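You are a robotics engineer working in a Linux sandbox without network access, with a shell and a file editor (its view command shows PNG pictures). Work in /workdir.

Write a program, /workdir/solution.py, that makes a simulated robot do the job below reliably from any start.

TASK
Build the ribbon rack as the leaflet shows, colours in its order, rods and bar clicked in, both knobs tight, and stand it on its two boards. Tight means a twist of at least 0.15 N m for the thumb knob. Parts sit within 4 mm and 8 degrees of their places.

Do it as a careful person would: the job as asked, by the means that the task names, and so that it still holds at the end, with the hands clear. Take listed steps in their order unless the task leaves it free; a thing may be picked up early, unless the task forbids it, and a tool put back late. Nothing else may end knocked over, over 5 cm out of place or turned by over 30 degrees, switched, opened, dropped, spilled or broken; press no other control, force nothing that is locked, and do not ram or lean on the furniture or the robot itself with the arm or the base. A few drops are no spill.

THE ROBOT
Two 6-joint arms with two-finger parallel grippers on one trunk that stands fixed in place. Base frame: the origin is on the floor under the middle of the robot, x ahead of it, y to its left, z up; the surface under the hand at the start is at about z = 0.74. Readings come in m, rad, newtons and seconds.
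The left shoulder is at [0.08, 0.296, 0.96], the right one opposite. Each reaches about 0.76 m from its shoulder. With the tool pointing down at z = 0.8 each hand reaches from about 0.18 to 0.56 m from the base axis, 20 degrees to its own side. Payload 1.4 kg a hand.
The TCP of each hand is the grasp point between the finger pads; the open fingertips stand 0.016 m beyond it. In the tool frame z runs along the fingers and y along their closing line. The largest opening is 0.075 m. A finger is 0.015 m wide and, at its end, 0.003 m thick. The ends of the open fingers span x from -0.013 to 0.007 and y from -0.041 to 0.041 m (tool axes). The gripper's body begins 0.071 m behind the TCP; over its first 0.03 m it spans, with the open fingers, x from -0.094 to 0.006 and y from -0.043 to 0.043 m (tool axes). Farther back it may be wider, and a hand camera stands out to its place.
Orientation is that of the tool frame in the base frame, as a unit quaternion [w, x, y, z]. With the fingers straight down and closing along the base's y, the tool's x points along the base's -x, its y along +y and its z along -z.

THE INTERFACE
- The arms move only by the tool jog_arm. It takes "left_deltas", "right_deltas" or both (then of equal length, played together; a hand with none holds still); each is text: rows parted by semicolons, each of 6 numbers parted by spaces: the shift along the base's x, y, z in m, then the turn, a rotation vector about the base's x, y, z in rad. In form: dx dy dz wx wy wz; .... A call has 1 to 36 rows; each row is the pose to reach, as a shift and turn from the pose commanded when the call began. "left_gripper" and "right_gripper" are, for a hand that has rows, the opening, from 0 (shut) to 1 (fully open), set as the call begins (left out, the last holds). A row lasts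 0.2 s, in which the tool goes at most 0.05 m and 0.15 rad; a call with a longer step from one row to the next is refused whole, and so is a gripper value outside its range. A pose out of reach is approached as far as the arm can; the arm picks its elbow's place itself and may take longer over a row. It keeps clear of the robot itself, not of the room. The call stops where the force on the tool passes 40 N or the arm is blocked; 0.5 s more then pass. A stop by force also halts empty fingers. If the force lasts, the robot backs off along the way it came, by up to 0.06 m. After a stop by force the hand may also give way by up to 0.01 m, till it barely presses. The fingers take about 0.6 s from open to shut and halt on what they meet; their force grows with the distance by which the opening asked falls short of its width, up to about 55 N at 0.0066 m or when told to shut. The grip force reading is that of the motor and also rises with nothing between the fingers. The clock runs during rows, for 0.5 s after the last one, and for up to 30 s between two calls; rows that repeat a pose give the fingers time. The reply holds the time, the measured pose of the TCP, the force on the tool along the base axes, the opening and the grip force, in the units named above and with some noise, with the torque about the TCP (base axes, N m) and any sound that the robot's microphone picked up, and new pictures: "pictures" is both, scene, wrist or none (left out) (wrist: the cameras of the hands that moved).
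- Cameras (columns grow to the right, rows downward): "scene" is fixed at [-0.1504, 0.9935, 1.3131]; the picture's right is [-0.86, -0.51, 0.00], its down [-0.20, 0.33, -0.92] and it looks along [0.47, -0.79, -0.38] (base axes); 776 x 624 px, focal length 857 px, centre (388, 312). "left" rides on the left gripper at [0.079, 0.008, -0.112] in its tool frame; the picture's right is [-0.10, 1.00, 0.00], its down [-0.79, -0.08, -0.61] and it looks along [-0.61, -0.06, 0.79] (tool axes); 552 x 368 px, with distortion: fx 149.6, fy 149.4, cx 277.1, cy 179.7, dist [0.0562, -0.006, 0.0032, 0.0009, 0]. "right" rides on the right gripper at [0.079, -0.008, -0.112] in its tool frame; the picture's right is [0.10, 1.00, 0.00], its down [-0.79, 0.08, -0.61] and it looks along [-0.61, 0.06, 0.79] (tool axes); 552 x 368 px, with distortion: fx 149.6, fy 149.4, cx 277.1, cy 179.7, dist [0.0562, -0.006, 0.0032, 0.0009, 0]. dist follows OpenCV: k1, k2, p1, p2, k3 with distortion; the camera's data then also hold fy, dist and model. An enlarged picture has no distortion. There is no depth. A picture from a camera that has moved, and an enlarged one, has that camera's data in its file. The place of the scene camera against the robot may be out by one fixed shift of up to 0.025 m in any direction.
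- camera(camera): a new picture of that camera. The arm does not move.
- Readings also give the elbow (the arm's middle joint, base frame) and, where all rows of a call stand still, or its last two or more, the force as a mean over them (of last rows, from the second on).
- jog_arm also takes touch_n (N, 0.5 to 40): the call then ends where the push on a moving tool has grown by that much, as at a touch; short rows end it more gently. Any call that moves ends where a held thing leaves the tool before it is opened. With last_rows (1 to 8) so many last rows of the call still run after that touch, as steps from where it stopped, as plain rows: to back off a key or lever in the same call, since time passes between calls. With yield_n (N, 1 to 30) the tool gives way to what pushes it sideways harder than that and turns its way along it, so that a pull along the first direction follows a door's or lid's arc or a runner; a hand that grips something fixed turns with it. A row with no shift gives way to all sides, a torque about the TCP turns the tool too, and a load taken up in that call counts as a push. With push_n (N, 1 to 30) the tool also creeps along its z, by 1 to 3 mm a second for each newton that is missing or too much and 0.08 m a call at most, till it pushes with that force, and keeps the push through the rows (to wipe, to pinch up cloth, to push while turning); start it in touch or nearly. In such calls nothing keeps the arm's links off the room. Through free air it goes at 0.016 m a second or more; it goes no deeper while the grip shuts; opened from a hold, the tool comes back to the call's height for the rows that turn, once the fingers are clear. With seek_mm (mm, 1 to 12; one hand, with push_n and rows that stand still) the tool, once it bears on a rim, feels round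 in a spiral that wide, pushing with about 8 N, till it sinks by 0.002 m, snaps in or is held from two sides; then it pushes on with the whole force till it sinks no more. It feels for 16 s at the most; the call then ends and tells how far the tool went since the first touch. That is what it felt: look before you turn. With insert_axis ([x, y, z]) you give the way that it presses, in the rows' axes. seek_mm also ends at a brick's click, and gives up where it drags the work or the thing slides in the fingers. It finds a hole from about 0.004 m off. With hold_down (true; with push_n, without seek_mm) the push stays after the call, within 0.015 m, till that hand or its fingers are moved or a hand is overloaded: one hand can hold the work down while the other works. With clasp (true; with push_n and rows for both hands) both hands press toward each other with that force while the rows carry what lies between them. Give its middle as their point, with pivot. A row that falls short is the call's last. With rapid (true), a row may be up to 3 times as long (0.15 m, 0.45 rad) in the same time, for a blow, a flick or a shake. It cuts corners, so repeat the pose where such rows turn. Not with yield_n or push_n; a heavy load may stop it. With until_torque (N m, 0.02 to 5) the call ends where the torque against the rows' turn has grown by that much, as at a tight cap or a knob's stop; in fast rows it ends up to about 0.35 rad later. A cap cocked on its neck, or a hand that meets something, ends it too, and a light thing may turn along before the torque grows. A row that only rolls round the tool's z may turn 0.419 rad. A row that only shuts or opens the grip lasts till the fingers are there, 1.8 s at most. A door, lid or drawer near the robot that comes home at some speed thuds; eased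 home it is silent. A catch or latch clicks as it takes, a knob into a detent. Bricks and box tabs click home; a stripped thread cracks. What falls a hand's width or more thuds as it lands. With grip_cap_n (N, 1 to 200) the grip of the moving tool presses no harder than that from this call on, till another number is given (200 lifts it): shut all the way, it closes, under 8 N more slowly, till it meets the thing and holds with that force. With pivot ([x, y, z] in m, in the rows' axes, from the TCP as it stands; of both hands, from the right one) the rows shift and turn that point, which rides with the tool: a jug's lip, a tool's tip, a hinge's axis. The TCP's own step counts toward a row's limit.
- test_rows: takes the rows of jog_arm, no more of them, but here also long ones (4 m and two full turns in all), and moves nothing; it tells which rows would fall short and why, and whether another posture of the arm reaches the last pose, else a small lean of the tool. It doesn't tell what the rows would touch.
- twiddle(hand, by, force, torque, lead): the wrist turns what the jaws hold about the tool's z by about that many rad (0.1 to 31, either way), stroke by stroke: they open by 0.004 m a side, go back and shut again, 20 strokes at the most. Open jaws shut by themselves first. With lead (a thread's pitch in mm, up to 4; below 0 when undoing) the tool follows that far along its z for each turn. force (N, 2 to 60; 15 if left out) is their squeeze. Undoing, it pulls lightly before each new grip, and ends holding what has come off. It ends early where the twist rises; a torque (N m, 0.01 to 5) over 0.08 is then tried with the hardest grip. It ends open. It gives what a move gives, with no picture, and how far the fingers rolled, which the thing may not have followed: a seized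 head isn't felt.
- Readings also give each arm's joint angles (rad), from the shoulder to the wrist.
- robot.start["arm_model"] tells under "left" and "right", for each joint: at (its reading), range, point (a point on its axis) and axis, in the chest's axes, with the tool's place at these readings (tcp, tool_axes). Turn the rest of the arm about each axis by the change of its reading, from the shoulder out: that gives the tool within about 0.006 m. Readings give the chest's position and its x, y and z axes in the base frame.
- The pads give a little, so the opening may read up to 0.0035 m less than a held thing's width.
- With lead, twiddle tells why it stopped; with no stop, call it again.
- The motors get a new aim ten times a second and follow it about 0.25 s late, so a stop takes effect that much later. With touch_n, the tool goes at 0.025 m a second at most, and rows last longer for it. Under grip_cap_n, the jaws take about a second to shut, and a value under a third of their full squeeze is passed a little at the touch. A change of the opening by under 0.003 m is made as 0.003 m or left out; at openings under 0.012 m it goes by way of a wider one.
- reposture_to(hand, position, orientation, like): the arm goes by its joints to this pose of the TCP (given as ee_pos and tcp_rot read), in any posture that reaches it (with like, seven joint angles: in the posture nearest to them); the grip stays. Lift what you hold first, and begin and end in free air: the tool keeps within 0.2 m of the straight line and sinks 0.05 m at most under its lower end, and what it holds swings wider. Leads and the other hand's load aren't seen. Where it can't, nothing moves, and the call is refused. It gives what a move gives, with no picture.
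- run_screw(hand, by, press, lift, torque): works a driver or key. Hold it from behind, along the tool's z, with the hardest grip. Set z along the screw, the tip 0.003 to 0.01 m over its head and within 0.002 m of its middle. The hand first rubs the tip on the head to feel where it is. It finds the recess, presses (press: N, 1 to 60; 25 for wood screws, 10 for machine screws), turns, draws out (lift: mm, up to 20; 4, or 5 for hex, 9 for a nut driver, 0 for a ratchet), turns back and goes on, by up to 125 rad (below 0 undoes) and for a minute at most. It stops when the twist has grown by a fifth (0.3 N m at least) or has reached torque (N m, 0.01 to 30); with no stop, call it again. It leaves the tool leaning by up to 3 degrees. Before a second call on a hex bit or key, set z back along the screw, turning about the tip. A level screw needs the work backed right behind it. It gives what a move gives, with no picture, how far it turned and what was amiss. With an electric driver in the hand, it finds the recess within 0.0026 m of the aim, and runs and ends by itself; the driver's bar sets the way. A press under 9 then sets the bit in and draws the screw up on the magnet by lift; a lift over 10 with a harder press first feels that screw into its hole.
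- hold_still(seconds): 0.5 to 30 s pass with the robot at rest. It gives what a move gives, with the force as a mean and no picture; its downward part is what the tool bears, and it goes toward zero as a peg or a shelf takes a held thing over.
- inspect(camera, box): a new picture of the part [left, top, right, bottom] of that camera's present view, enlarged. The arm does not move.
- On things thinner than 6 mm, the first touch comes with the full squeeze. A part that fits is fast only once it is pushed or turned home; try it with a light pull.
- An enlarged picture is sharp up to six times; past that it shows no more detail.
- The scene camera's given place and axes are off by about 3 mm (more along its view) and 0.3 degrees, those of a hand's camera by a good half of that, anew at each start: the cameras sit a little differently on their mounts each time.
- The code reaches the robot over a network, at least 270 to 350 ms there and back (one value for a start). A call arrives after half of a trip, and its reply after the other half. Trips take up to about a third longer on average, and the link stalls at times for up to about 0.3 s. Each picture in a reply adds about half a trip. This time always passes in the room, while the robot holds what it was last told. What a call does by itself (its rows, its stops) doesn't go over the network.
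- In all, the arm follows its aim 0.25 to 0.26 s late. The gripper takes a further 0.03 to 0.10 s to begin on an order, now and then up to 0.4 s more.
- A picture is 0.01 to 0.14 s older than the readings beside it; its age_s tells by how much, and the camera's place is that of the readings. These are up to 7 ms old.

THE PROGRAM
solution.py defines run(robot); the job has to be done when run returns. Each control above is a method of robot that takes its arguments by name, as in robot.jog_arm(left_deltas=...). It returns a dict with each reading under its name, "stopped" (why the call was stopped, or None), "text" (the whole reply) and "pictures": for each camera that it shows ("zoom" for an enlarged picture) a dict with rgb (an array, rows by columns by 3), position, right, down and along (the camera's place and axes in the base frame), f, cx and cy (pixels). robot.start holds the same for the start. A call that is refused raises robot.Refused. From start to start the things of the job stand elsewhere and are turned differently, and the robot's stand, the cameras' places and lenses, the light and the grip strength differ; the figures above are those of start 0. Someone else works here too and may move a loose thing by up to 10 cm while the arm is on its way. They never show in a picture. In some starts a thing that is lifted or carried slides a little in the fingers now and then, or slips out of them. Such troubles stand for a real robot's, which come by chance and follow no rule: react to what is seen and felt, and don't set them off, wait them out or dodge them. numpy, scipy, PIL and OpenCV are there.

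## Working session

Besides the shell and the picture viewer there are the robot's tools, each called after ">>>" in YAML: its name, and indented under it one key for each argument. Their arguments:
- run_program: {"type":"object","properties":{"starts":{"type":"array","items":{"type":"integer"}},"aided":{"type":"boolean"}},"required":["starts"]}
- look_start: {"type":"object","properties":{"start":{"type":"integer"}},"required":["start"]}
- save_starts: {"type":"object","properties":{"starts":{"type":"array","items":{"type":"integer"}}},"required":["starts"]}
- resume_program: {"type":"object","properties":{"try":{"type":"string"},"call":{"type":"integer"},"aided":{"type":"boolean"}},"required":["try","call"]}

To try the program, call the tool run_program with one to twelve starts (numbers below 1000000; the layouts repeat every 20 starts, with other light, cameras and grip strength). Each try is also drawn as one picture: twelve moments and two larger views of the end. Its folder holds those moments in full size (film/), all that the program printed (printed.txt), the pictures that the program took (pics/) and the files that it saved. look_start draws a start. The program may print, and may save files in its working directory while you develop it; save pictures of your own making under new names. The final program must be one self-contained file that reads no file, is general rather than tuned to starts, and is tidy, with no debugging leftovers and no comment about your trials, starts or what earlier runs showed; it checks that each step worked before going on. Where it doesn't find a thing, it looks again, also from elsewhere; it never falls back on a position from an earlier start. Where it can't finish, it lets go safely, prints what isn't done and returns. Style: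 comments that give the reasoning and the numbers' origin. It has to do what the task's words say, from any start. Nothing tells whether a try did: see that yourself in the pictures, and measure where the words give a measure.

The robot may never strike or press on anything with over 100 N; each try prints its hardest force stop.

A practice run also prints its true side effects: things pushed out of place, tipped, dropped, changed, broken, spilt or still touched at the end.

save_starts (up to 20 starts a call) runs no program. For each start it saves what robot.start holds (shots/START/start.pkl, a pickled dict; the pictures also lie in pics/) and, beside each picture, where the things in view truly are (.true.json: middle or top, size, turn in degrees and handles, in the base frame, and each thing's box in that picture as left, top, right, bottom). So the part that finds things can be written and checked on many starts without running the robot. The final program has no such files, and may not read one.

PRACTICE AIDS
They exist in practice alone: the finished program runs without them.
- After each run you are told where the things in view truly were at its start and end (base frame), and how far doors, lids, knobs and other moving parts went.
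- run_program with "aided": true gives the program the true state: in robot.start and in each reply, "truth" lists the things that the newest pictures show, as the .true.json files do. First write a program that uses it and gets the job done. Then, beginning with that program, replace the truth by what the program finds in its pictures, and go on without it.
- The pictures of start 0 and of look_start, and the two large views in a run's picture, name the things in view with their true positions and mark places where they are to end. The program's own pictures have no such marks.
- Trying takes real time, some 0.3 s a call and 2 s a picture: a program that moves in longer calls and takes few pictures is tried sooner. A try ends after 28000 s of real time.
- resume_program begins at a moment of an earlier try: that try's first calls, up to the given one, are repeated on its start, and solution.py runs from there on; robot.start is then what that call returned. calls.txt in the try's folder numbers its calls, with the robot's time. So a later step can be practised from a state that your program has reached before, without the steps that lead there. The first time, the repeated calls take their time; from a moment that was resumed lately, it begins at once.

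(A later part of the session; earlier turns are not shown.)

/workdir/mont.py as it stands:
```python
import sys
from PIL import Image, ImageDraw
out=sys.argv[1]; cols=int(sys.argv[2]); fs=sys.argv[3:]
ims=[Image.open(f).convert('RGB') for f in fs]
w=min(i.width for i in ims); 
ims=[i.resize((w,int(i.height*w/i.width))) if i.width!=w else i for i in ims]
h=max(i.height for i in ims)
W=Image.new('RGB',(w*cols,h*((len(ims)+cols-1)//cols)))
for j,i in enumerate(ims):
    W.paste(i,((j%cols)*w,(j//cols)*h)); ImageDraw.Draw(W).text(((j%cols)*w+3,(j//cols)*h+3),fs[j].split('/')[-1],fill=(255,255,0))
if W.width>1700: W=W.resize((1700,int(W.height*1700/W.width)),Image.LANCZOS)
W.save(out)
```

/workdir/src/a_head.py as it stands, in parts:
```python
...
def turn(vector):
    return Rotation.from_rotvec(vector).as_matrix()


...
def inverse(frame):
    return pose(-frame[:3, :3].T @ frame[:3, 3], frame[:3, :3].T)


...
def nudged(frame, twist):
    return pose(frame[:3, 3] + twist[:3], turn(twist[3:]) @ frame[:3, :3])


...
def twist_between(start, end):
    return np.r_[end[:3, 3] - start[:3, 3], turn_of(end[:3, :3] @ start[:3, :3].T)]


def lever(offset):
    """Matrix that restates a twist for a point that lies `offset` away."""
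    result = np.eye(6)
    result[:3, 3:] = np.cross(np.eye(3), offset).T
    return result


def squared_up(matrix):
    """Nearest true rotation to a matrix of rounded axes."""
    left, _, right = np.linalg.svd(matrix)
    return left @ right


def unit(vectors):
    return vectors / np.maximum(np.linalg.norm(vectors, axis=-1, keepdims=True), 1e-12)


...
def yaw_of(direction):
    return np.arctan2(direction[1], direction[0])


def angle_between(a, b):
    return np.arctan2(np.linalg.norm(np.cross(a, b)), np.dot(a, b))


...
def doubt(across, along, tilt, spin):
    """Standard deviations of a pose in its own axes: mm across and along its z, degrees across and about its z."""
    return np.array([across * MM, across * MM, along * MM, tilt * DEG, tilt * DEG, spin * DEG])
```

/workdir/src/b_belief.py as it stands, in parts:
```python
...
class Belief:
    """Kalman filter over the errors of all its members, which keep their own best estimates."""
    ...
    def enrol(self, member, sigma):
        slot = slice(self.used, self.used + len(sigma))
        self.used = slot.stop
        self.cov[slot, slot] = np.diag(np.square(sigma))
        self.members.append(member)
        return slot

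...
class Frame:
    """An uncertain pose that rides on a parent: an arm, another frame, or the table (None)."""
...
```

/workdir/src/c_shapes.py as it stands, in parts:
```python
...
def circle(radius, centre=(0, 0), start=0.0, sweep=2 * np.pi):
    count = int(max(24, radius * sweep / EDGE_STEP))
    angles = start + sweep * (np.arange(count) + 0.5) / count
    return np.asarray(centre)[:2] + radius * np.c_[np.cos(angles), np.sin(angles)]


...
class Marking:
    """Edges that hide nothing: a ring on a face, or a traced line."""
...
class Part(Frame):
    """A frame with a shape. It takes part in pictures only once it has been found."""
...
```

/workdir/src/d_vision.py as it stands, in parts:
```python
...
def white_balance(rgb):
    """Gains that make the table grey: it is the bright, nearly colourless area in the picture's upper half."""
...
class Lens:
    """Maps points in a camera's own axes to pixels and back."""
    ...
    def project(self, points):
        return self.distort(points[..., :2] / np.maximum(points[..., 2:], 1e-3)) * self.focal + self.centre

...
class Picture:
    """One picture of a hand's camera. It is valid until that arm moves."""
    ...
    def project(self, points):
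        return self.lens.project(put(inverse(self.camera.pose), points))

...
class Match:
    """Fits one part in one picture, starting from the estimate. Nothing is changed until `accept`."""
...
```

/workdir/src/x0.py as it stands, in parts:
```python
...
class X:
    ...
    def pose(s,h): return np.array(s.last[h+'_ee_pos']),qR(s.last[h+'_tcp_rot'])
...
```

View /workdir/start0/pics/000_scene.png

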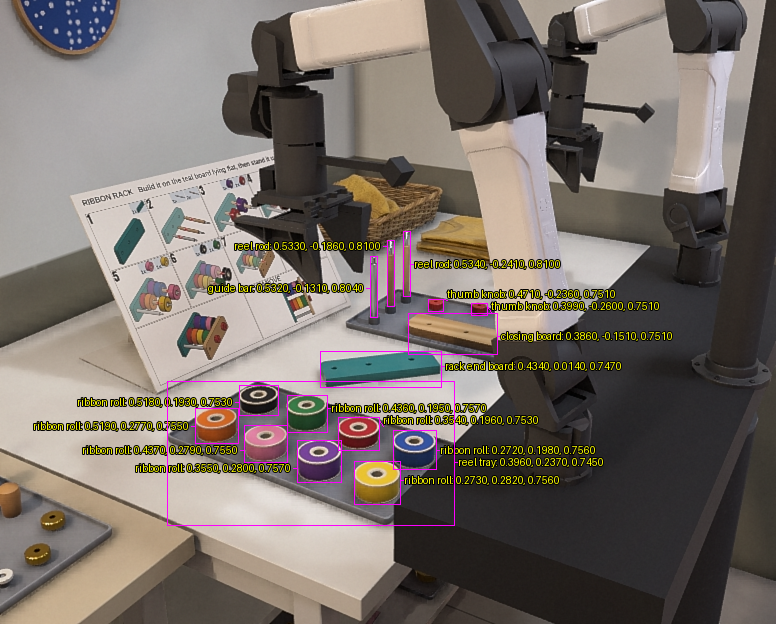

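```bash
cd /workdir && python mont.py w/m.png 3 $(ls runs/006_start14/pics/*.png | head -15) && ls runs/006_start14 runs/006_start14/pics && cat src/e3.py && python -c "
import pickle
L=pickle.load(open('runs/006_start14/log.pkl','rb'))
print(L[0][2].keys()); print(L[0][2]['arm_model']); print(L[1][2]['text'])
"
```

```text
runs/006_start14:
calls.txt
film
film.png
log.pkl
pics
printed.txt
solution.py

runs/006_start14/pics:
000_left.json
000_left.png
000_right.json
000_right.png
000_scene.json
000_scene.png
001_left.json
001_left.png
002_right.json
002_right.png
003_zoom.json
003_zoom.png
004_right.json
004_right.png
006_zoom.json
006_zoom.png
008_zoom.json
008_zoom.png
009_zoom.json
009_zoom.png
010_zoom.json
010_zoom.png
011_zoom.json
011_zoom.png
014_zoom.json
014_zoom.png
015_zoom.json
015_zoom.png
019_zoom.json
019_zoom.png
020_zoom.json
020_zoom.png
021_zoom.json
021_zoom.png
025_zoom.json
025_zoom.png
026_zoom.json
026_zoom.png
def run(robot):
    x=X(robot); h='right'
    T={}
    for t in robot.start['truth']: T.setdefault(t['name'],[]).append(np.array(t['centre']))
    x.go('left',[.3,.25,.98],toolR(0,20),pictures='wrist')
    x.go(h,[.3,-.25,.98],toolR(0,20),pictures='wrist')
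    x.call('inspect',camera=h,box=[138,0,414,184])
    rod=max(T['reel rod'],key=lambda c:c[1]); bar=T['guide bar'][0]
    x.go(h,rod+[-.06,0,.11],toolR(0,20),pictures='wrist')
    zoom(x,h,rod,2.5)
    x.go(h,rod+[-.045,0,.05],toolR(0,20),left_gripper=None) if 0 else x.go(h,rod+[-.045,0,.06],toolR(0,20),right_gripper=.4,hold=2)
    zoom(x,h,rod,2.2)
    zoom(x,h,rod+[0,0,.045],6); zoom(x,h,bar+[0,0,.045],6); zoom(x,h,rod+[0,0,-.05],6)
    cb=T['closing board'][0]
    x.go(h,cb+[0.06,0,.10],toolR(0,0),right_gripper=1)
    zoom(x,h,cb,1.6); zoom(x,h,cb+[-.013,0,0],6)
    k=min(T['thumb knob'],key=lambda c:c[0])
    x.go(h,np.r_[k[:2],.85],toolR(0,0)); x.go(h,np.r_[k[:2]+[-.03,0],.79],toolR(0,35))
    zoom(x,h,k,6)
    e,R=x.pose(h)
    zoom(x,h,e+R@[0,0,.01],4); zoom(x,h,e+R@[0,.04,0.005],6)
    b=T['rack end board'][0]
    x.go('left',b+[0.04,0,.2],toolR(0,10)); x.go('left',b+[0.04,0,.11],toolR(0,10))
    zoom(x,'left',b,1.8); zoom(x,'left',b,6)
    x.save()
dict_keys(['stopped', 'text', 'time', 'left_ee_pos', 'left_tcp_rot', 'left_wrist_force', 'left_torque', 'left_gripper_width', 'left_gripper_force', 'left_joint angles', 'left_elbow', 'right_ee_pos', 'right_tcp_rot', 'right_wrist_force', 'right_torque', 'right_gripper_width', 'right_gripper_force', 'right_joint angles', 'right_elbow', 'chest position', 'chest axes', 'truth', 'pictures', 'arm_model'])
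{'left': {'at': [0.196, 0.11606, 0.0, 1.64969, 1.36694, 1.57237, 0.19757], 'range': [[-2.58309, 3.01942], [-1.53589, 2.05949], [0.0, 0.0], [0.03491, 3.05433], [-1.53589, 1.53589], [0.03491, 3.10669], [-2.05949, 2.05949]], 'point': [[0.06, 0.3, -0.0409], [0.0796, 0.2961, 0.0], [0.0796, 0.2961, 0.0], [0.1096, 0.2901, 0.2622], [0.3568, 0.2411, 0.2736], [0.3962, 0.2333, 0.1999], [0.3577, 0.2409, 0.1643]], 'axis': [[0.0, 0.0, -1.0], [0.1947, 0.9809, 0.0], [0.0, 0.0, 0.0], [0.1947, 0.9809, 0.0], [0.1947, 0.9809, 0.0], [0.9808, -0.1947, 0.0088], [-0.0089, 0.0002, 1.0]], 'slides': [False, False, False, False, False, False, False], 'tcp': [0.3149, 0.2408, 0.0329], 'tool_axes': [[-1.0, -0.0016, -0.0089], [-0.0016, 1.0, -0.0002], [0.0089, -0.0002, -1.0]]}, 'right': {'at': [-0.44436, 0.10629, 0.0, 1.80345, 1.23098, 1.58144, -0.44262], 'range': [[-2.58309, 3.01942], [-1.53589, 2.05949], [0.0, 0.0], [0.03491, 3.05433], [-1.53589, 1.53589], [0.03491, 3.10669], [-2.05949, 2.05949]], 'point': [[0.06, -0.3, -0.0409], [0.0781, -0.3086, 0.0], [0.0781, -0.3086, 0.0], [0.1033, -0.3206, 0.2625], [0.33, -0.4285, 0.2377], [0.3657, -0.4455, 0.1637], [0.3299, -0.4289, 0.1284]], 'axis': [[0.0, 0.0, 1.0], [0.4298, 0.9029, 0.0], [0.0, 0.0, 0.0], [0.4298, 0.9029, 0.0], [0.4298, 0.9029, 0.0], [-0.9029, 0.4298, -0.0009], [-0.0037, -0.01, -0.9999]], 'slides': [False, False, False, False, False, False, False], 'tcp': [0.2854, -0.4301, -0.0025], 'tool_axes': [[-1.0, 0.0017, 0.0037], [0.0016, 1.0, -0.01], [-0.0037, -0.01, -0.9999]]}}
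time: 1.3
left_ee_pos: [0.3, 0.2498, 0.9807]
left_tcp_rot: [0.17, -0.002, 0.985, 0.0]
left_wrist_force: [-0.4, 0.5, 0.4]
left_torque: [0.0, 0.04, 0.01]
left_gripper_width: 0.075
left_gripper_force: 0.0
left_joint angles: [0.218, -0.25, 0.0, 2.035, 1.021, 1.644, 0.211]
left_elbow: [0.016, 0.31, 1.2159]
right_ee_pos: [0.2855, -0.4303, 0.9575]
right_tcp_rot: [-0.002, 0.001, 1.0, -0.005]
right_wrist_force: [-0.6, 0.0, -0.4]
right_torque: [-0.02, -0.01, 0.05]
right_gripper_width: 0.075
right_gripper_force: 0.1
right_joint angles: [-0.445, 0.106, 0.0, 1.803, 1.23, 1.581, -0.443]
right_elbow: [0.103, -0.321, 1.2232]
left joints allow a turn about the tool's z of: [2.443, -1.92]
chest position: [0.0, 0.0001, 0.9599]
chest axes: [[1.0, 0.0, 0.0], [0.0, 1.0, 0.0], [0.0, 0.0, 1.0]]
```

View /workdir/w/m.png

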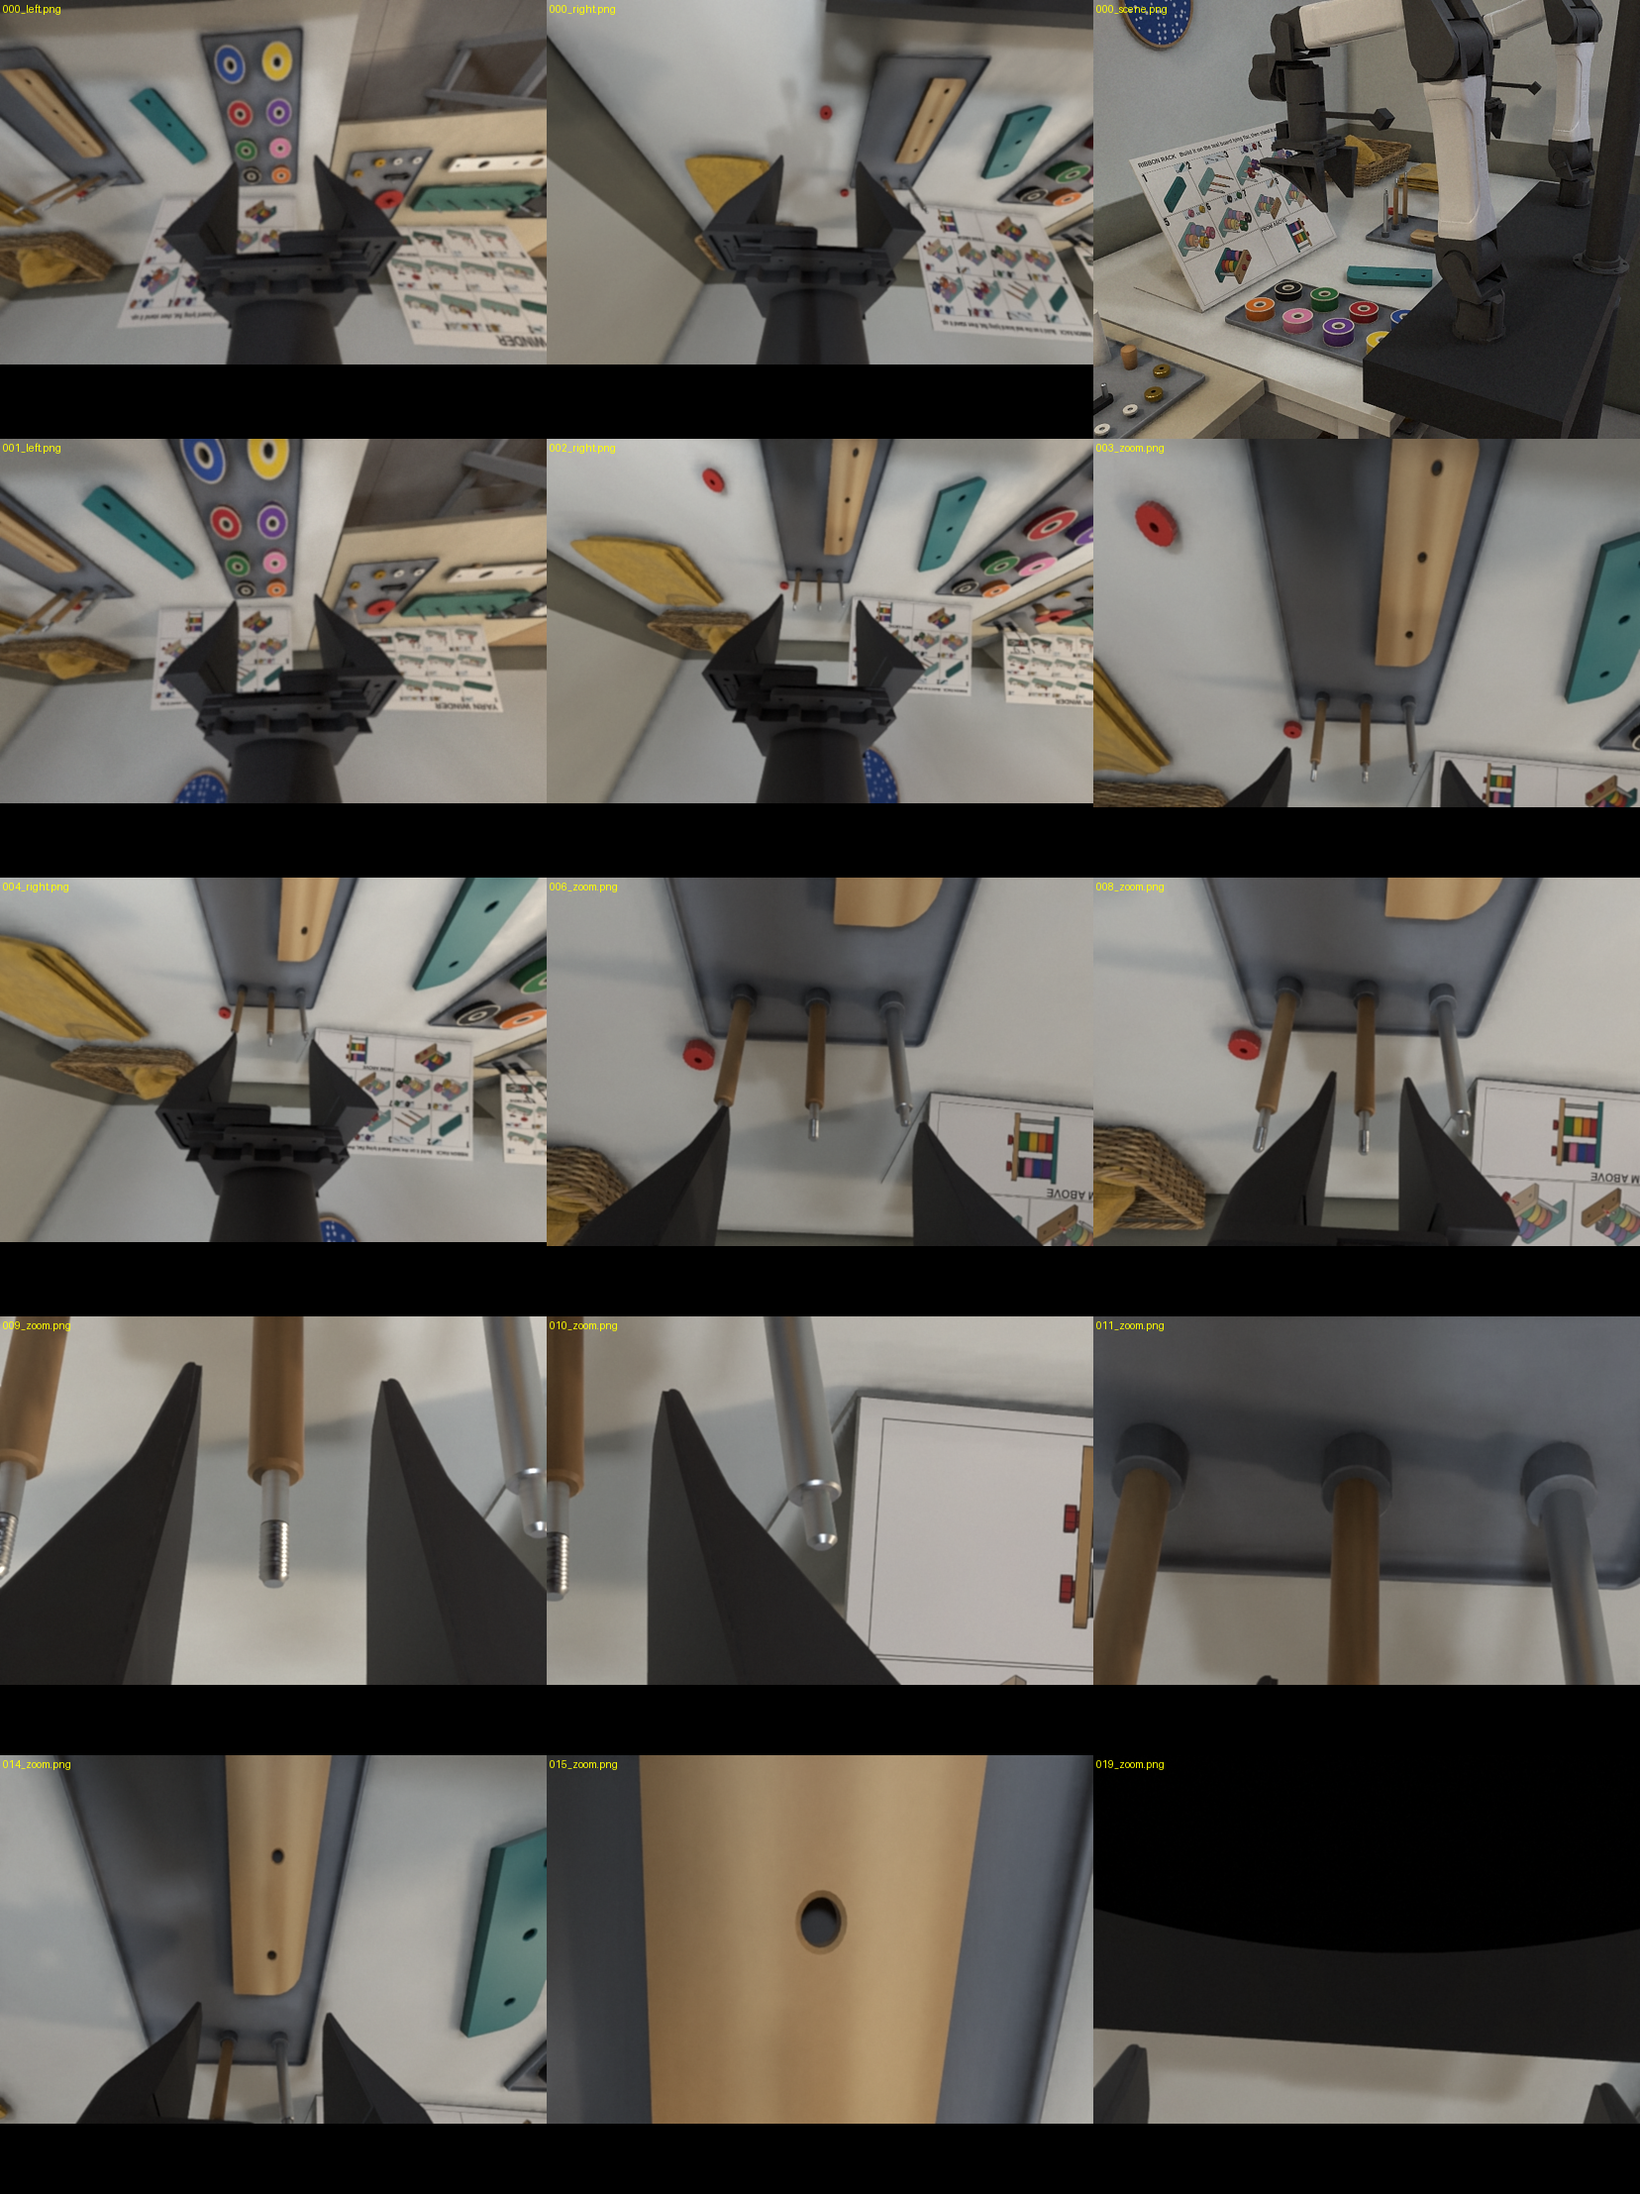

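```bash
cd /workdir && cat a3.py a4.py a7.py; cat runs/006_start14/calls.txt | head -8; cat runs/006_start14/printed.txt | head; cat runs/006_start14/pics/003_zoom.json; cat runs/006_start14/pics/002_right.json
```

```text
from dv import *
out=pickle.load(open('w/a2.pkl','rb'))
for st,(D,fk) in out.items():
    print('==',st)
    for a,b in zip(D,D[1:]):
        if b[0]=='zoom': print('  zoom-plain',np.degrees(b[2]-a[2]),(b[3]-a[3])*1e3,a[6]*1e3,b[6]*1e3,'%.2f %.2f'%(a[4],b[4]))
    D=[d for d in D if d[0]=='left' and d[4]<.3 and d[5]>400]
    print(len(D),'rot mean',np.degrees(np.mean([d[2] for d in D],0)),'sd',np.degrees(np.std([d[2] for d in D],0)),'pos',np.mean([d[3] for d in D],0)*1e3,np.std([d[3] for d in D],0)*1e3)
    print(' fk vs reading',np.abs([fk.fk(d[1])[0]-d[9] for d in D]).max(0)*1e3)
    for model in ('j','jt','jtb','jtbg'):
        A=[];y=[]
        for d in D:
            p,R,J,P=fk.fk(d[1]); cols=[J]
            if 't' in model: cols.append(np.block([[R,0*R],[0*R,R]]))
            if 'b' in model: I=np.eye(3); r=p-P[0]; cols.append(np.block([[I,np.cross(I,r).T],[0*I,I]]))
            if 'g' in model: cols.append((J*(J[2]/.3))[:,1:5])
            A.append(np.concatenate(cols,1)); y.append(np.r_[d[3],d[2]])
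        w=np.r_[[1/.0007]*3,[1/.004]*3]; A=np.array(A); y=np.array(y); n=A.shape[2]
        pr=np.r_[[.03]*6,[.003]*3,[.03]*3,[.003]*3,[.01]*3,[.01]*4][:n]
        x=np.linalg.lstsq(np.r_[(A*w[:,None]).reshape(-1,n),np.diag(1/pr)],np.r_[(y*w).ravel(),np.zeros(n)],rcond=None)[0]
        r=y-A@x; print(' ',model,'res',r[:,:3].std(0)*1e3,np.degrees(r[:,3:].std(0)),'j',np.degrees(x[:6]),'t',x[6:9]*1e3,np.degrees(x[9:12]),'b',x[12:15]*1e3,np.degrees(x[15:]))
from dv import *
import colorsys
# colour statistics of the parts' top faces in the start pictures
S={}
for i in range(20):
    d=pickle.load(open(f'shots/{i}/start.pkl','rb'))
    p=d['pictures']['left']; T=json.load(open(f'shots/{i}/pics/000_left.true.json'))['things']
    for c in ('left','right'):
        p=d['pictures'][c]; rgb=p['rgb'].astype(np.float32); hsv=cv2.cvtColor(rgb/255,cv2.COLOR_RGB2HSV)
        m=(hsv[...,2]>np.percentile(hsv[...,2],60))&(hsv[...,1]<.3); m[200:]=False
        w=np.median(rgb[m],0); S.setdefault('white',[]).append(np.r_[w/w.mean()*100,w.mean()]); rgb*=w.mean()/w; hsv=cv2.cvtColor(rgb/255,cv2.COLOR_RGB2HSV)
        T=json.load(open(f'shots/{i}/pics/000_{c}.true.json'))['things']; n=0
        rolls=[t for t in T if t['name']=='ribbon roll']
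        for t in T:
            name=t['name']
            if name=='ribbon roll':
                if len(rolls)<8 or c=='right': continue
                name=NAMES[n]; n+=1
            if 'tray' in name or 'box' not in t: continue
            l,tp,r,b=t['box']; px=hsv[max(tp,0):b+1,max(l,0):r+1].reshape(-1,3)
            if len(px)<30: continue
            px=px[(px[:,1]>.3)&(px[:,2]>.2)]
            if len(px)<12: continue
            hh=(px[:,0]+20)%360-20; h=np.median(hh); px=px[abs(hh-h)<12]
            if len(px): S.setdefault(name,[]).append([h,np.median(px[:,1])*100,np.median(px[:,2])*255,0])
for k,v in S.items(): print(k,len(v),*[np.percentile(v,q,0).round(0) for q in (0,10,50,90,100)])
from dv import *
def ray(i,u,v):
    p=pickle.load(open(f'shots/{i}/start.pkl','rb'))['pictures']['scene']; return p['position'],camR(p)@[(u-p['cx'])/p['f'],(v-p['cy'])/p['f'],1]
def tri(obs):
    A=0;b=0
    for o in obs:
        c,d=ray(*o); d=d/np.linalg.norm(d); M=np.eye(3)-np.outer(d,d); A=A+M;b=b+M@c
    return np.linalg.solve(A,b)
np.set_printoptions(precision=3)
print('top corner L',tri([(0,394,503),(1,1105-776,526),(5,1139-776,478),(10,467,1090-624),(12,328,543),(14,383,1160-624),(7,1112-776,1188-624)]))
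print('bottom corner L',tri([(0,394,560),(1,1105-776,588),(5,1139-776,515),(10,467,1156-624),(12,328,601),(14,383,1216-624)]))
print('top corner R',tri([(0,646,245),(1,1459-776,270),(5,1304-776,257),(12,633,277),(14,633,883-624),(11,1134-776,1146-624),(13,1408-776,143),(2,639,880-624)]))
def onz(i,u,v,z=.74):
    c,d=ray(i,u,v); return c+d*(z-c[2])/d[2]
for i,a,b in [(0,(160,391),(350,312)),(2,(20,1126-624),(227,977-624)),(4,(115,428),(371,322)),(6,(175,1099-624),(341,945-624)),(8,(160,408),(380,295)),(9,(890-776,444),(1078-776,282)),(13,(979-776,360),(1124-776,203)),(15,(886-776,1079-624),(1071-776,940-624)),(10,(139,1104-624),(290,1010-624)),(11,(1207-776,808-624),(1335-776,965-624))]:
    T={t['name']:t['centre'] for c in ('scene','left','right') for t in json.load(open(f'shots/{i}/pics/000_{c}.true.json'))['things']}
    print(i,'leaflet foot',onz(i,*a),onz(i,*b),'bar',T['guide bar'],'tray',T.get('reel tray'))
print('leaflet top',[onz(4,0,130,z) for z in (.92,.95,.98)])
print('table edge',onz(4,717,263),onz(4,617,623),onz(2,590,902-624),onz(15,1376-776,862-624),onz(13,1428-776,66),onz(0,361,615))
1 1.3 s jog_arm
2 3.8 s jog_arm
3 4.3 s inspect
4 6.0 s jog_arm
5 6.6 s inspect
6 8.4 s jog_arm
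7 8.8 s inspect
8 9.3 s inspect
{"position": [0.1858, -0.2588, 1.0578], "right": [-0.097, 0.9948, -0.0294], "down": [0.5328, 0.0769, 0.8427], "along": [0.8407, 0.0661, -0.5375], "f": 311.3, "cx": 278.5, "cy": 359.5, "age_s": 0.028}{"position": [0.1858, -0.2587, 1.0578], "right": [-0.0968, 0.9948, -0.0304], "down": [0.5328, 0.0776, 0.8427], "along": [0.8407, 0.0653, -0.5375], "f": 149.6, "cx": 277.1, "cy": 179.7, "fy": 149.4, "dist": [0.0562, -0.006, 0.0032, 0.0009, 0], "model": "radial", "age_s": 0.019}
```

```bash
cd /workdir && cat > src/e_arm.py <<'EOF'
# ---------------------------------------------------------------------------------------------------------------------
# The arms.

OPENING = 75 * MM


class Block:
    """A convex piece of a hand. It hides things and can bump into them."""

    def __init__(self, corners):
        self.corners = np.asarray(corners, float)
        self.planes = np.unique(ConvexHull(self.corners).equations.round(9), axis=0)

    def edges(self, eye):
        return np.zeros(0, EDGE)


def taper(*sections):
    """A block through rectangles (z, x from, x to, y from, y to) in mm, in tool axes."""
    return Block([np.array([x, y, z]) * MM for z, x0, x1, y0, y1 in sections for x in (x0, x1) for y in (y0, y1)])


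def finger_blocks(side):
    """A finger, from its pad outward; `side` is +1 or -1. Its shape is traced from the hand's own pictures."""
    return [taper((17, -7, 5.5, 0, 3 * side), (-14, -28, 6, 0, 8.5 * side)),
            taper((-14, -28, 6, 0, 8.5 * side), (-62, -75, 6, 0, 33 * side))]


def finger_trace(side):
    """The edges of an open fingertip that its camera sees against the table."""
    lines = []
    for start, end, out in (((4.7, 3.3, 12.5), (4.7, 7.2, -10), (0, 1, 0)), ((2.5, 0, 17.7), (-5, 0, 17.7), (0, 0, 1))):
        start, end = np.array([start, end]) * [1, side, 1] * MM
        points = np.linspace(start, end, 24)
        lines.append(edges(points + [0, side * OPENING / 2, 0], unit(end - start), np.multiply(out, [1, side, 1]),
                           "black"))
    return Marking(np.concatenate(lines))


PALM = taper((-62, -94, 6, -75, 75), (-101, -94, 6, -75, 75))


class Arm:
    """One arm: what it reads, how those readings err, and its moves. All poses given to it are true poses."""

    JOINTS = [0, 1, 3, 4, 5, 6]         # the third of the seven readings is no real joint
    # The errors: each joint's zero, the shoulder's place, the sag of the four loaded joints, and a rest that changes
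    # from move to move.
    ZEROS, SHOULDER, SAG, REST = slice(0, 6), slice(6, 12), slice(12, 16), slice(16, 22)
    DRIFT = doubt(0.8, 0.8, 0.2, 0.2)
    JITTER = doubt(0.15, 0.15, 0.05, 0.05)

    def __init__(self, robot, belief, side):
        self.robot, self.belief, self.side = robot, belief, side
        model, chest = robot.start["arm_model"][side], np.array(robot.start["chest position"])
        self.zero, self.limits, self.points, axes = (np.array(model[key], float)[self.JOINTS]
                                                     for key in ("at", "range", "point", "axis"))
        self.points, self.axes = self.points + chest, unit(axes)
        self.tool = pose(model["tcp"] + chest, squared_up(np.array(model["tool_axes"]).T))
        self.errors = np.zeros(22)
        self.slot = belief.enrol(self, np.r_[[2.2 * DEG] * 6, doubt(5, 5, 0.6, 0.6), [0.6 * DEG] * 4, self.DRIFT])
        self.fingers = [Part(belief, "finger", finger_blocks(sign), "black") for sign in (1, -1)]
        self.palm = Part(belief, "palm", [PALM], "black")
        self.tips = Part(belief, "fingertips", [finger_trace(1), finger_trace(-1)], "black")
        for part in self.fingers + [self.palm, self.tips]:
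            part.parent = self
        self.angles, self.held = self.zero, None
        self.read(robot.start)
        data = robot.start["pictures"][side]
        mount = inverse(self.reading) @ pose(data["position"],
                                             squared_up(np.c_[data["right"], data["down"], data["along"]]))
        self.camera = Frame(belief, self, mount, doubt(1.7, 1.7, 0.2, 0.2))
        self.lens, self.gains = Lens(data), white_balance(data["rgb"])

    def read(self, reply):
        w, x, y, z = reply[self.side + "_tcp_rot"]
        self.reading = pose(reply[self.side + "_ee_pos"], Rotation.from_quat([x, y, z, w]).as_matrix())
        self.width = reply[self.side + "_gripper_width"]
        self.force = np.array(reply[self.side + "_wrist_force"])
        self.torque = np.array(reply[self.side + "_torque"])
        angles = np.array(reply[self.side + "_joint angles"])[self.JOINTS]
        # The changing rest is forgotten as the joints move on, over about a quarter of a radian.
        kept = np.exp(-np.linalg.norm(angles - self.angles) / 0.25)
        rest = slice(self.slot.start + self.REST.start, self.slot.stop)
        self.errors[self.REST] *= kept
        self.belief.cov[rest, :] *= kept
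        self.belief.cov[:, rest] *= kept
        self.belief.cov[rest, rest] += np.diag(self.DRIFT ** 2 * (1 - kept ** 2) + self.JITTER ** 2)
        self.angles = angles
        for finger, sign in zip(self.fingers, (1, -1)):
            finger.local = pose([0, sign * self.width / 2, 0])
        self.correct(0)

    def correct(self, step):
        self.errors += step
        self.pose, self.by_error = self.truly(self.reading, self.angles)

    def sway(self, point):
        result = np.zeros((6, len(self.belief.cov)))
        result[:, self.slot] = lever(point - self.pose[:3, 3]) @ self.by_error
        return result

    def kinematics(self, angles):
        """The tool's pose at these joint angles, and its twist for each joint."""
        chain, axes, points = pose(), [], []
        for axis, point, spin in zip(self.axes, self.points, turn(self.axes * (angles - self.zero)[:, None])):
            axes.append(chain[:3, :3] @ axis)
            points.append(put(chain, point))
            chain = chain @ pose(point - spin @ point, spin)
        tool = chain @ self.tool
        return tool, np.c_[np.cross(axes, tool[:3, 3] - points), axes].T

    def solve(self, reading, angles):
        """Joint angles for a reading, and how far the joints' limits keep the tool from it."""
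        scale = np.array([1, 1, 1, 0.3, 0.3, 0.3])
        for _ in range(25):
            tool, jacobian = self.kinematics(angles)
            miss, jacobian = twist_between(tool, reading) * scale, jacobian * scale[:, None]
            if np.linalg.norm(miss) < 0.05 * MM:
                break
            step = np.linalg.solve(jacobian.T @ jacobian + 1e-5 * np.eye(6), jacobian.T @ miss)
            angles = np.clip(angles + step / max(1, np.abs(step).max() / 0.5), *self.limits.T)
        return angles, np.linalg.norm(miss)

    def truly(self, reading, angles):
        """The true pose behind a reading, and its twist for each of the errors."""
        nominal, jacobian = self.kinematics(angles)
        load = jacobian[2, 1:5] / 0.3       # the lever of the hand's weight on each joint, in units of 0.3 m
        bent, jacobian = self.kinematics(angles + self.errors[self.ZEROS] + np.r_[0, self.errors[self.SAG] * load, 0])
        tool = bent @ inverse(nominal) @ reading
        from_shoulder = lever(tool[:3, 3] - self.points[0])
        tool = nudged(tool, from_shoulder @ self.errors[self.SHOULDER] + self.errors[self.REST])
        return tool, np.c_[jacobian, from_shoulder, jacobian[:, 1:5] * load, np.eye(6)]

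    def reading_for(self, target):
        reading, angles = target @ inverse(self.pose) @ self.reading, self.angles
        for _ in range(3):
            angles = self.solve(reading, angles)[0]
            reading = nudged(reading, twist_between(self.truly(reading, angles)[0], target))
        return reading

    def order(self, control, **arguments):
        reply = getattr(self.robot, control)(**arguments)
        self.read(reply)
        return reply

    def jog(self, twists, opening=None, **options):
        options[self.side + "_deltas"] = ";".join(" ".join(f"{value:.5f}" for value in row) for row in twists)
        if opening is not None:
            options[self.side + "_gripper"] = float(np.clip(opening / OPENING, 0, 1))
        return self.order("jog_arm", **options)

    def move(self, *targets, stride=30 * MM, wait=0, **options):
        """Goes through true poses on straight lines, `stride` to a row."""
        path = [self.reading]
        for target in targets:
            start, leg = path[-1], twist_between(path[-1], self.reading_for(target))
            count = int(np.ceil(max(np.linalg.norm(leg[:3]) / stride, np.linalg.norm(leg[3:]) / 0.12, 1)))
            path += [nudged(start, leg * (row + 1) / count) for row in range(count)]
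        path += path[-1:] * wait
        for first in range(0, len(path) - 1, 36):
            reply = self.jog([twist_between(path[first], row) for row in path[first + 1:first + 37]], **options)
            if reply["stopped"]:
                break
        return reply

    def settle(self, target, point=None, within=0.6 * MM, tries=4):
        """Friction leaves the tool off its aim; the rest is ordered again until `point` (tool axes) is near enough."""
        point = np.zeros(3) if point is None else point
        for _ in range(tries):
            off = put(target, point) - put(self.pose, point)
            if np.linalg.norm(off) < within and np.linalg.norm(twist_between(self.pose, target)[3:]) < 0.7 * DEG:
                break
            self.move(target)

    def grip(self, opening, **options):
        return self.jog([np.zeros(6)], opening=opening, **options)

    def picture(self, points=None, margin=10):
        """A picture enlarged on these points (sharp up to six times), or the whole view."""
        if points is None:
            return Picture(self.robot.camera(camera=self.side)["pictures"][self.side], self.camera, self.gains)
        size = self.lens.size
        pixels = np.clip(self.lens.project(put(inverse(self.camera.pose), points)), 0, size)
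        low, high = pixels.min(axis=0) - margin, pixels.max(axis=0) + margin
        half = size / 2 * np.clip(((high - low) / size).max(), 1 / 6, 0.9)
        middle = np.clip((low + high) / 2, half, size - half)
        box = [int(round(value)) for value in np.r_[middle - half, middle + half]]
        return Picture(self.robot.inspect(camera=self.side, box=box)["pictures"]["zoom"], self.camera, self.gains)
EOF
cat > src/z_dev.py <<'EOF'
# ===================== development harness (not part of the final program) =====================
import sys as _sys, types as _types, pickle as _pickle, time as _time, os as _os, traceback as _tb
np.set_printoptions(precision=2, suppress=True, linewidth=220)
_mod = _types.ModuleType('sol'); _sys.modules['sol'] = _mod
for _k, _v in list(globals().items()):
    if isinstance(_v, type) and _v.__module__ == Belief.__module__ and _k != 'Belief':
        _v.__module__ = 'sol'; setattr(_mod, _k, _v)
Belief.__module__ = 'sol'; _mod.Belief = Belief
DEV = _types.SimpleNamespace(n=0, log=[], truth=None, pic=None, out='.', trace=[], job=None, overlay=None, time=0, save=True)

def dbg(*a):
    DEV.trace.append('[%d] ' % DEV.n + ' '.join(str(x) for x in a))

def _pack(reply):
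    r = dict(reply); r['pictures'] = {}
    for k, p in (reply.get('pictures') or {}).items():
        p = dict(p); p['rgb'] = cv2.imencode('.png', np.ascontiguousarray(p['rgb']))[1].tobytes(); r['pictures'][k] = p
    return r

def _unpack(reply):
    r = dict(reply); r['pictures'] = {}
    for k, p in reply['pictures'].items():
        p = dict(p); p['rgb'] = cv2.imdecode(np.frombuffer(p['rgb'], np.uint8), 1); r['pictures'][k] = p
    return r

_KNOWN = ('time', 'left_', 'right_', 'chest', 'left joints', 'right joints', 'truth')
def _extra(text):
    return ' | '.join(l for l in text.split('\n') if l.strip() and not l.startswith(_KNOWN))[:420]

class _Robot:
    def __init__(s, robot):
        s._r = robot; s.start = robot.start; s.Refused = robot.Refused
        DEV.log.append(('start', None, _pack(robot.start))); DEV.truth = robot.start.get('truth')
    def __reduce__(s): return (str, ('robot',))
    def __getattr__(s, name):
        def call(**kw):
            try:
                reply = getattr(s._r, name)(**kw)
            except s.Refused as e:
                DEV.n += 1; DEV.log.append((name, kw, str(e))); dbg(name, 'REFUSED', e); raise
            DEV.n += 1; DEV.log.append((name, kw, _pack(reply)))
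            if reply.get('truth'): DEV.truth = reply['truth']
            if reply.get('pictures'): _flush(); DEV.pic = DEV.n
            if 'left_ee_pos' in reply:
                DEV.time = reply['time']
                h = kw.get('hand') or ('left' if 'left_deltas' in kw else 'right')
                o = {k: (round(v, 3) if isinstance(v, float) else np.round(v, 2).tolist() if isinstance(v, list) else v) for k, v in kw.items() if not k.endswith('deltas') and k != 'hand'}
                d = kw.get(h + '_deltas', '0 0 0 0 0 0').split(';'); last = np.array(d[-1].split(), float)
                dbg('  ~', name[:4], h[0], '%dr' % len(d), (last[:3] * 1e3).round(1), '%.1f°' % np.degrees(np.linalg.norm(last[3:])), o or '', '->', (np.array(reply[h + '_ee_pos']) * 1e3).round(1),
                    'F', np.array(reply[h + '_wrist_force']), 'T', np.array(reply[h + '_torque']), 'w %.1f' % (reply[h + '_gripper_width'] * 1e3), 't%.0f' % reply['time'], reply['stopped'] or '', _extra(reply['text']))
            return reply
        return call

def _flush():
    if DEV.overlay is not None and DEV.save:
        cv2.imwrite('%s/v%03d.jpg' % (DEV.out, DEV.pic or 0), DEV.overlay[..., ::-1], [cv2.IMWRITE_JPEG_QUALITY, 88])
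    DEV.overlay = None

_match_init, _match_accept = Match.__init__, Match.accept
def _init(s, picture, part, others, *a, **k):
    _match_init(s, picture, part, others, *a, **k); s._pic = picture
    if DEV.overlay is None: DEV.overlay = np.clip(picture.rgb, 0, 255).astype(np.uint8).copy()
    if s.count >= 10:
        for p, h in zip(s.outline.pixels, s.hits):
            cv2.circle(DEV.overlay, tuple(((p - .5) * 16).astype(int).tolist()), 10, (0, 255, 0) if h else (255, 0, 255), -1, cv2.LINE_AA, 4)
        dbg('    match', part.name, 'q %.2f n %d s %.1f' % (s.quality, s.count, s.surprise), 'mm', (s.twist[:3] * 1e3).round(1), 'deg', np.degrees(s.twist[3:]).round(1), 'f %.0f' % picture.lens.focal[0])
    else: dbg('    match', part.name, 'unseen', s.count)
def _accept(s):
    _match_accept(s); dbg('      took', s.part.name, _where(s.part))
    for hook in getattr(DEV, 'hooks', []): hook(s)
Match.__init__, Match.accept = _init, _accept

def _where(f):
    p = f.pose
    return '%s yaw %.1f tilt %.1f' % ((p[:3, 3] * 1e3).round(1), np.degrees(yaw_of(p[:3, 0])), np.degrees(angle_between(p[:3, 2], UP)))

def checkpoint(job, label):
    dbg('=====', label, 't %.0f cpu %.0f' % (DEV.time, _time.process_time()))
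    if DEV.save: _pickle.dump((job, label, DEV.n), open('%s/ck%03d_%s.pkl' % (DEV.out, DEV.n, label), 'wb'))

def restore(path, robot):
    job, label, DEV.n = _pickle.load(open(path, 'rb'))
    job.robot = robot
    for arm in (job.left, job.right): arm.robot = robot
    return job, label

_run = run
def run(robot):
    try:
        _run(_Robot(robot))
    except Exception:
        print(_tb.format_exc()[-1500:]); dbg(_tb.format_exc())
    finally:
        _flush()
        open(DEV.out + '/trace.txt', 'w').write('\n'.join(DEV.trace) + '\n')
        if DEV.save and not getattr(DEV, 'offline', False): _pickle.dump(DEV.log, open('log.pkl', 'wb'))
        print('calls', DEV.n, 'pics', sum(1 for l in DEV.log if isinstance(l[2], dict) and l[2]['pictures']), 'cpu %.0f' % _time.process_time())
EOF
cat > build.py <<'EOF'
import sys,glob,re
# usage: build.py final | dev [extra files...]
mode=sys.argv[1]; files=sorted(glob.glob('src/[a-h]_*.py'))
if mode=='dev': files+=sys.argv[2:]+['src/z_dev.py']
s='\n\n'.join(open(f).read().rstrip('\n')+'\n' for f in files)
if mode=='final': s=''.join(l for l in s.splitlines(True) if not re.match(r'\s*(dbg|checkpoint)\(',l))
open('solution.py','w').write(s); compile(s,'solution.py','exec'); print(len(s.splitlines()),'lines')
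EOF
cat > replay.py <<'EOF'
import sys,pickle,os,glob,importlib.util
def load():
    spec=importlib.util.spec_from_file_location('solution','/workdir/solution.py'); S=importlib.util.module_from_spec(spec); spec.loader.exec_module(S); return S
class End(BaseException): pass
class Fake:
    class Refused(Exception): pass
    def __init__(s,S,log,stop=None): s.S=S; s.log=log; s.i=0; s.start=S._unpack(log[0][2]); s.stop=stop or len(log)-1
    def __getattr__(s,name):
        def call(**kw):
            s.i+=1
            if s.i>s.stop: raise End('end of log')
            if s.log[s.i][0]!=name: raise End('diverged at %d: %s vs %s'%(s.i,name,s.log[s.i][0]))
            r=s.log[s.i][2]
            if isinstance(r,str): raise s.Refused(r)
            return s.S._unpack(r)
        return call
def replay(run,stop=None,S=None,save=True):
    S=S or load(); S.DEV.offline=True; S.DEV.out='/workdir/w/rp'; S.DEV.save=save; os.makedirs(S.DEV.out,exist_ok=True)
    if save:
        for f in glob.glob(S.DEV.out+'/*'): os.remove(f)
    try: S.run(Fake(S,pickle.load(open(run+'/log.pkl','rb')),stop))
    except End as e: print(e)
    return S
if __name__=='__main__': replay(sys.argv[1],int(sys.argv[2]) if len(sys.argv)>2 else None)
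EOF
mkdir -p old && mv a[1-7].py src/e[1-3].py src/x0.py old/
```

```text
(no output)
```

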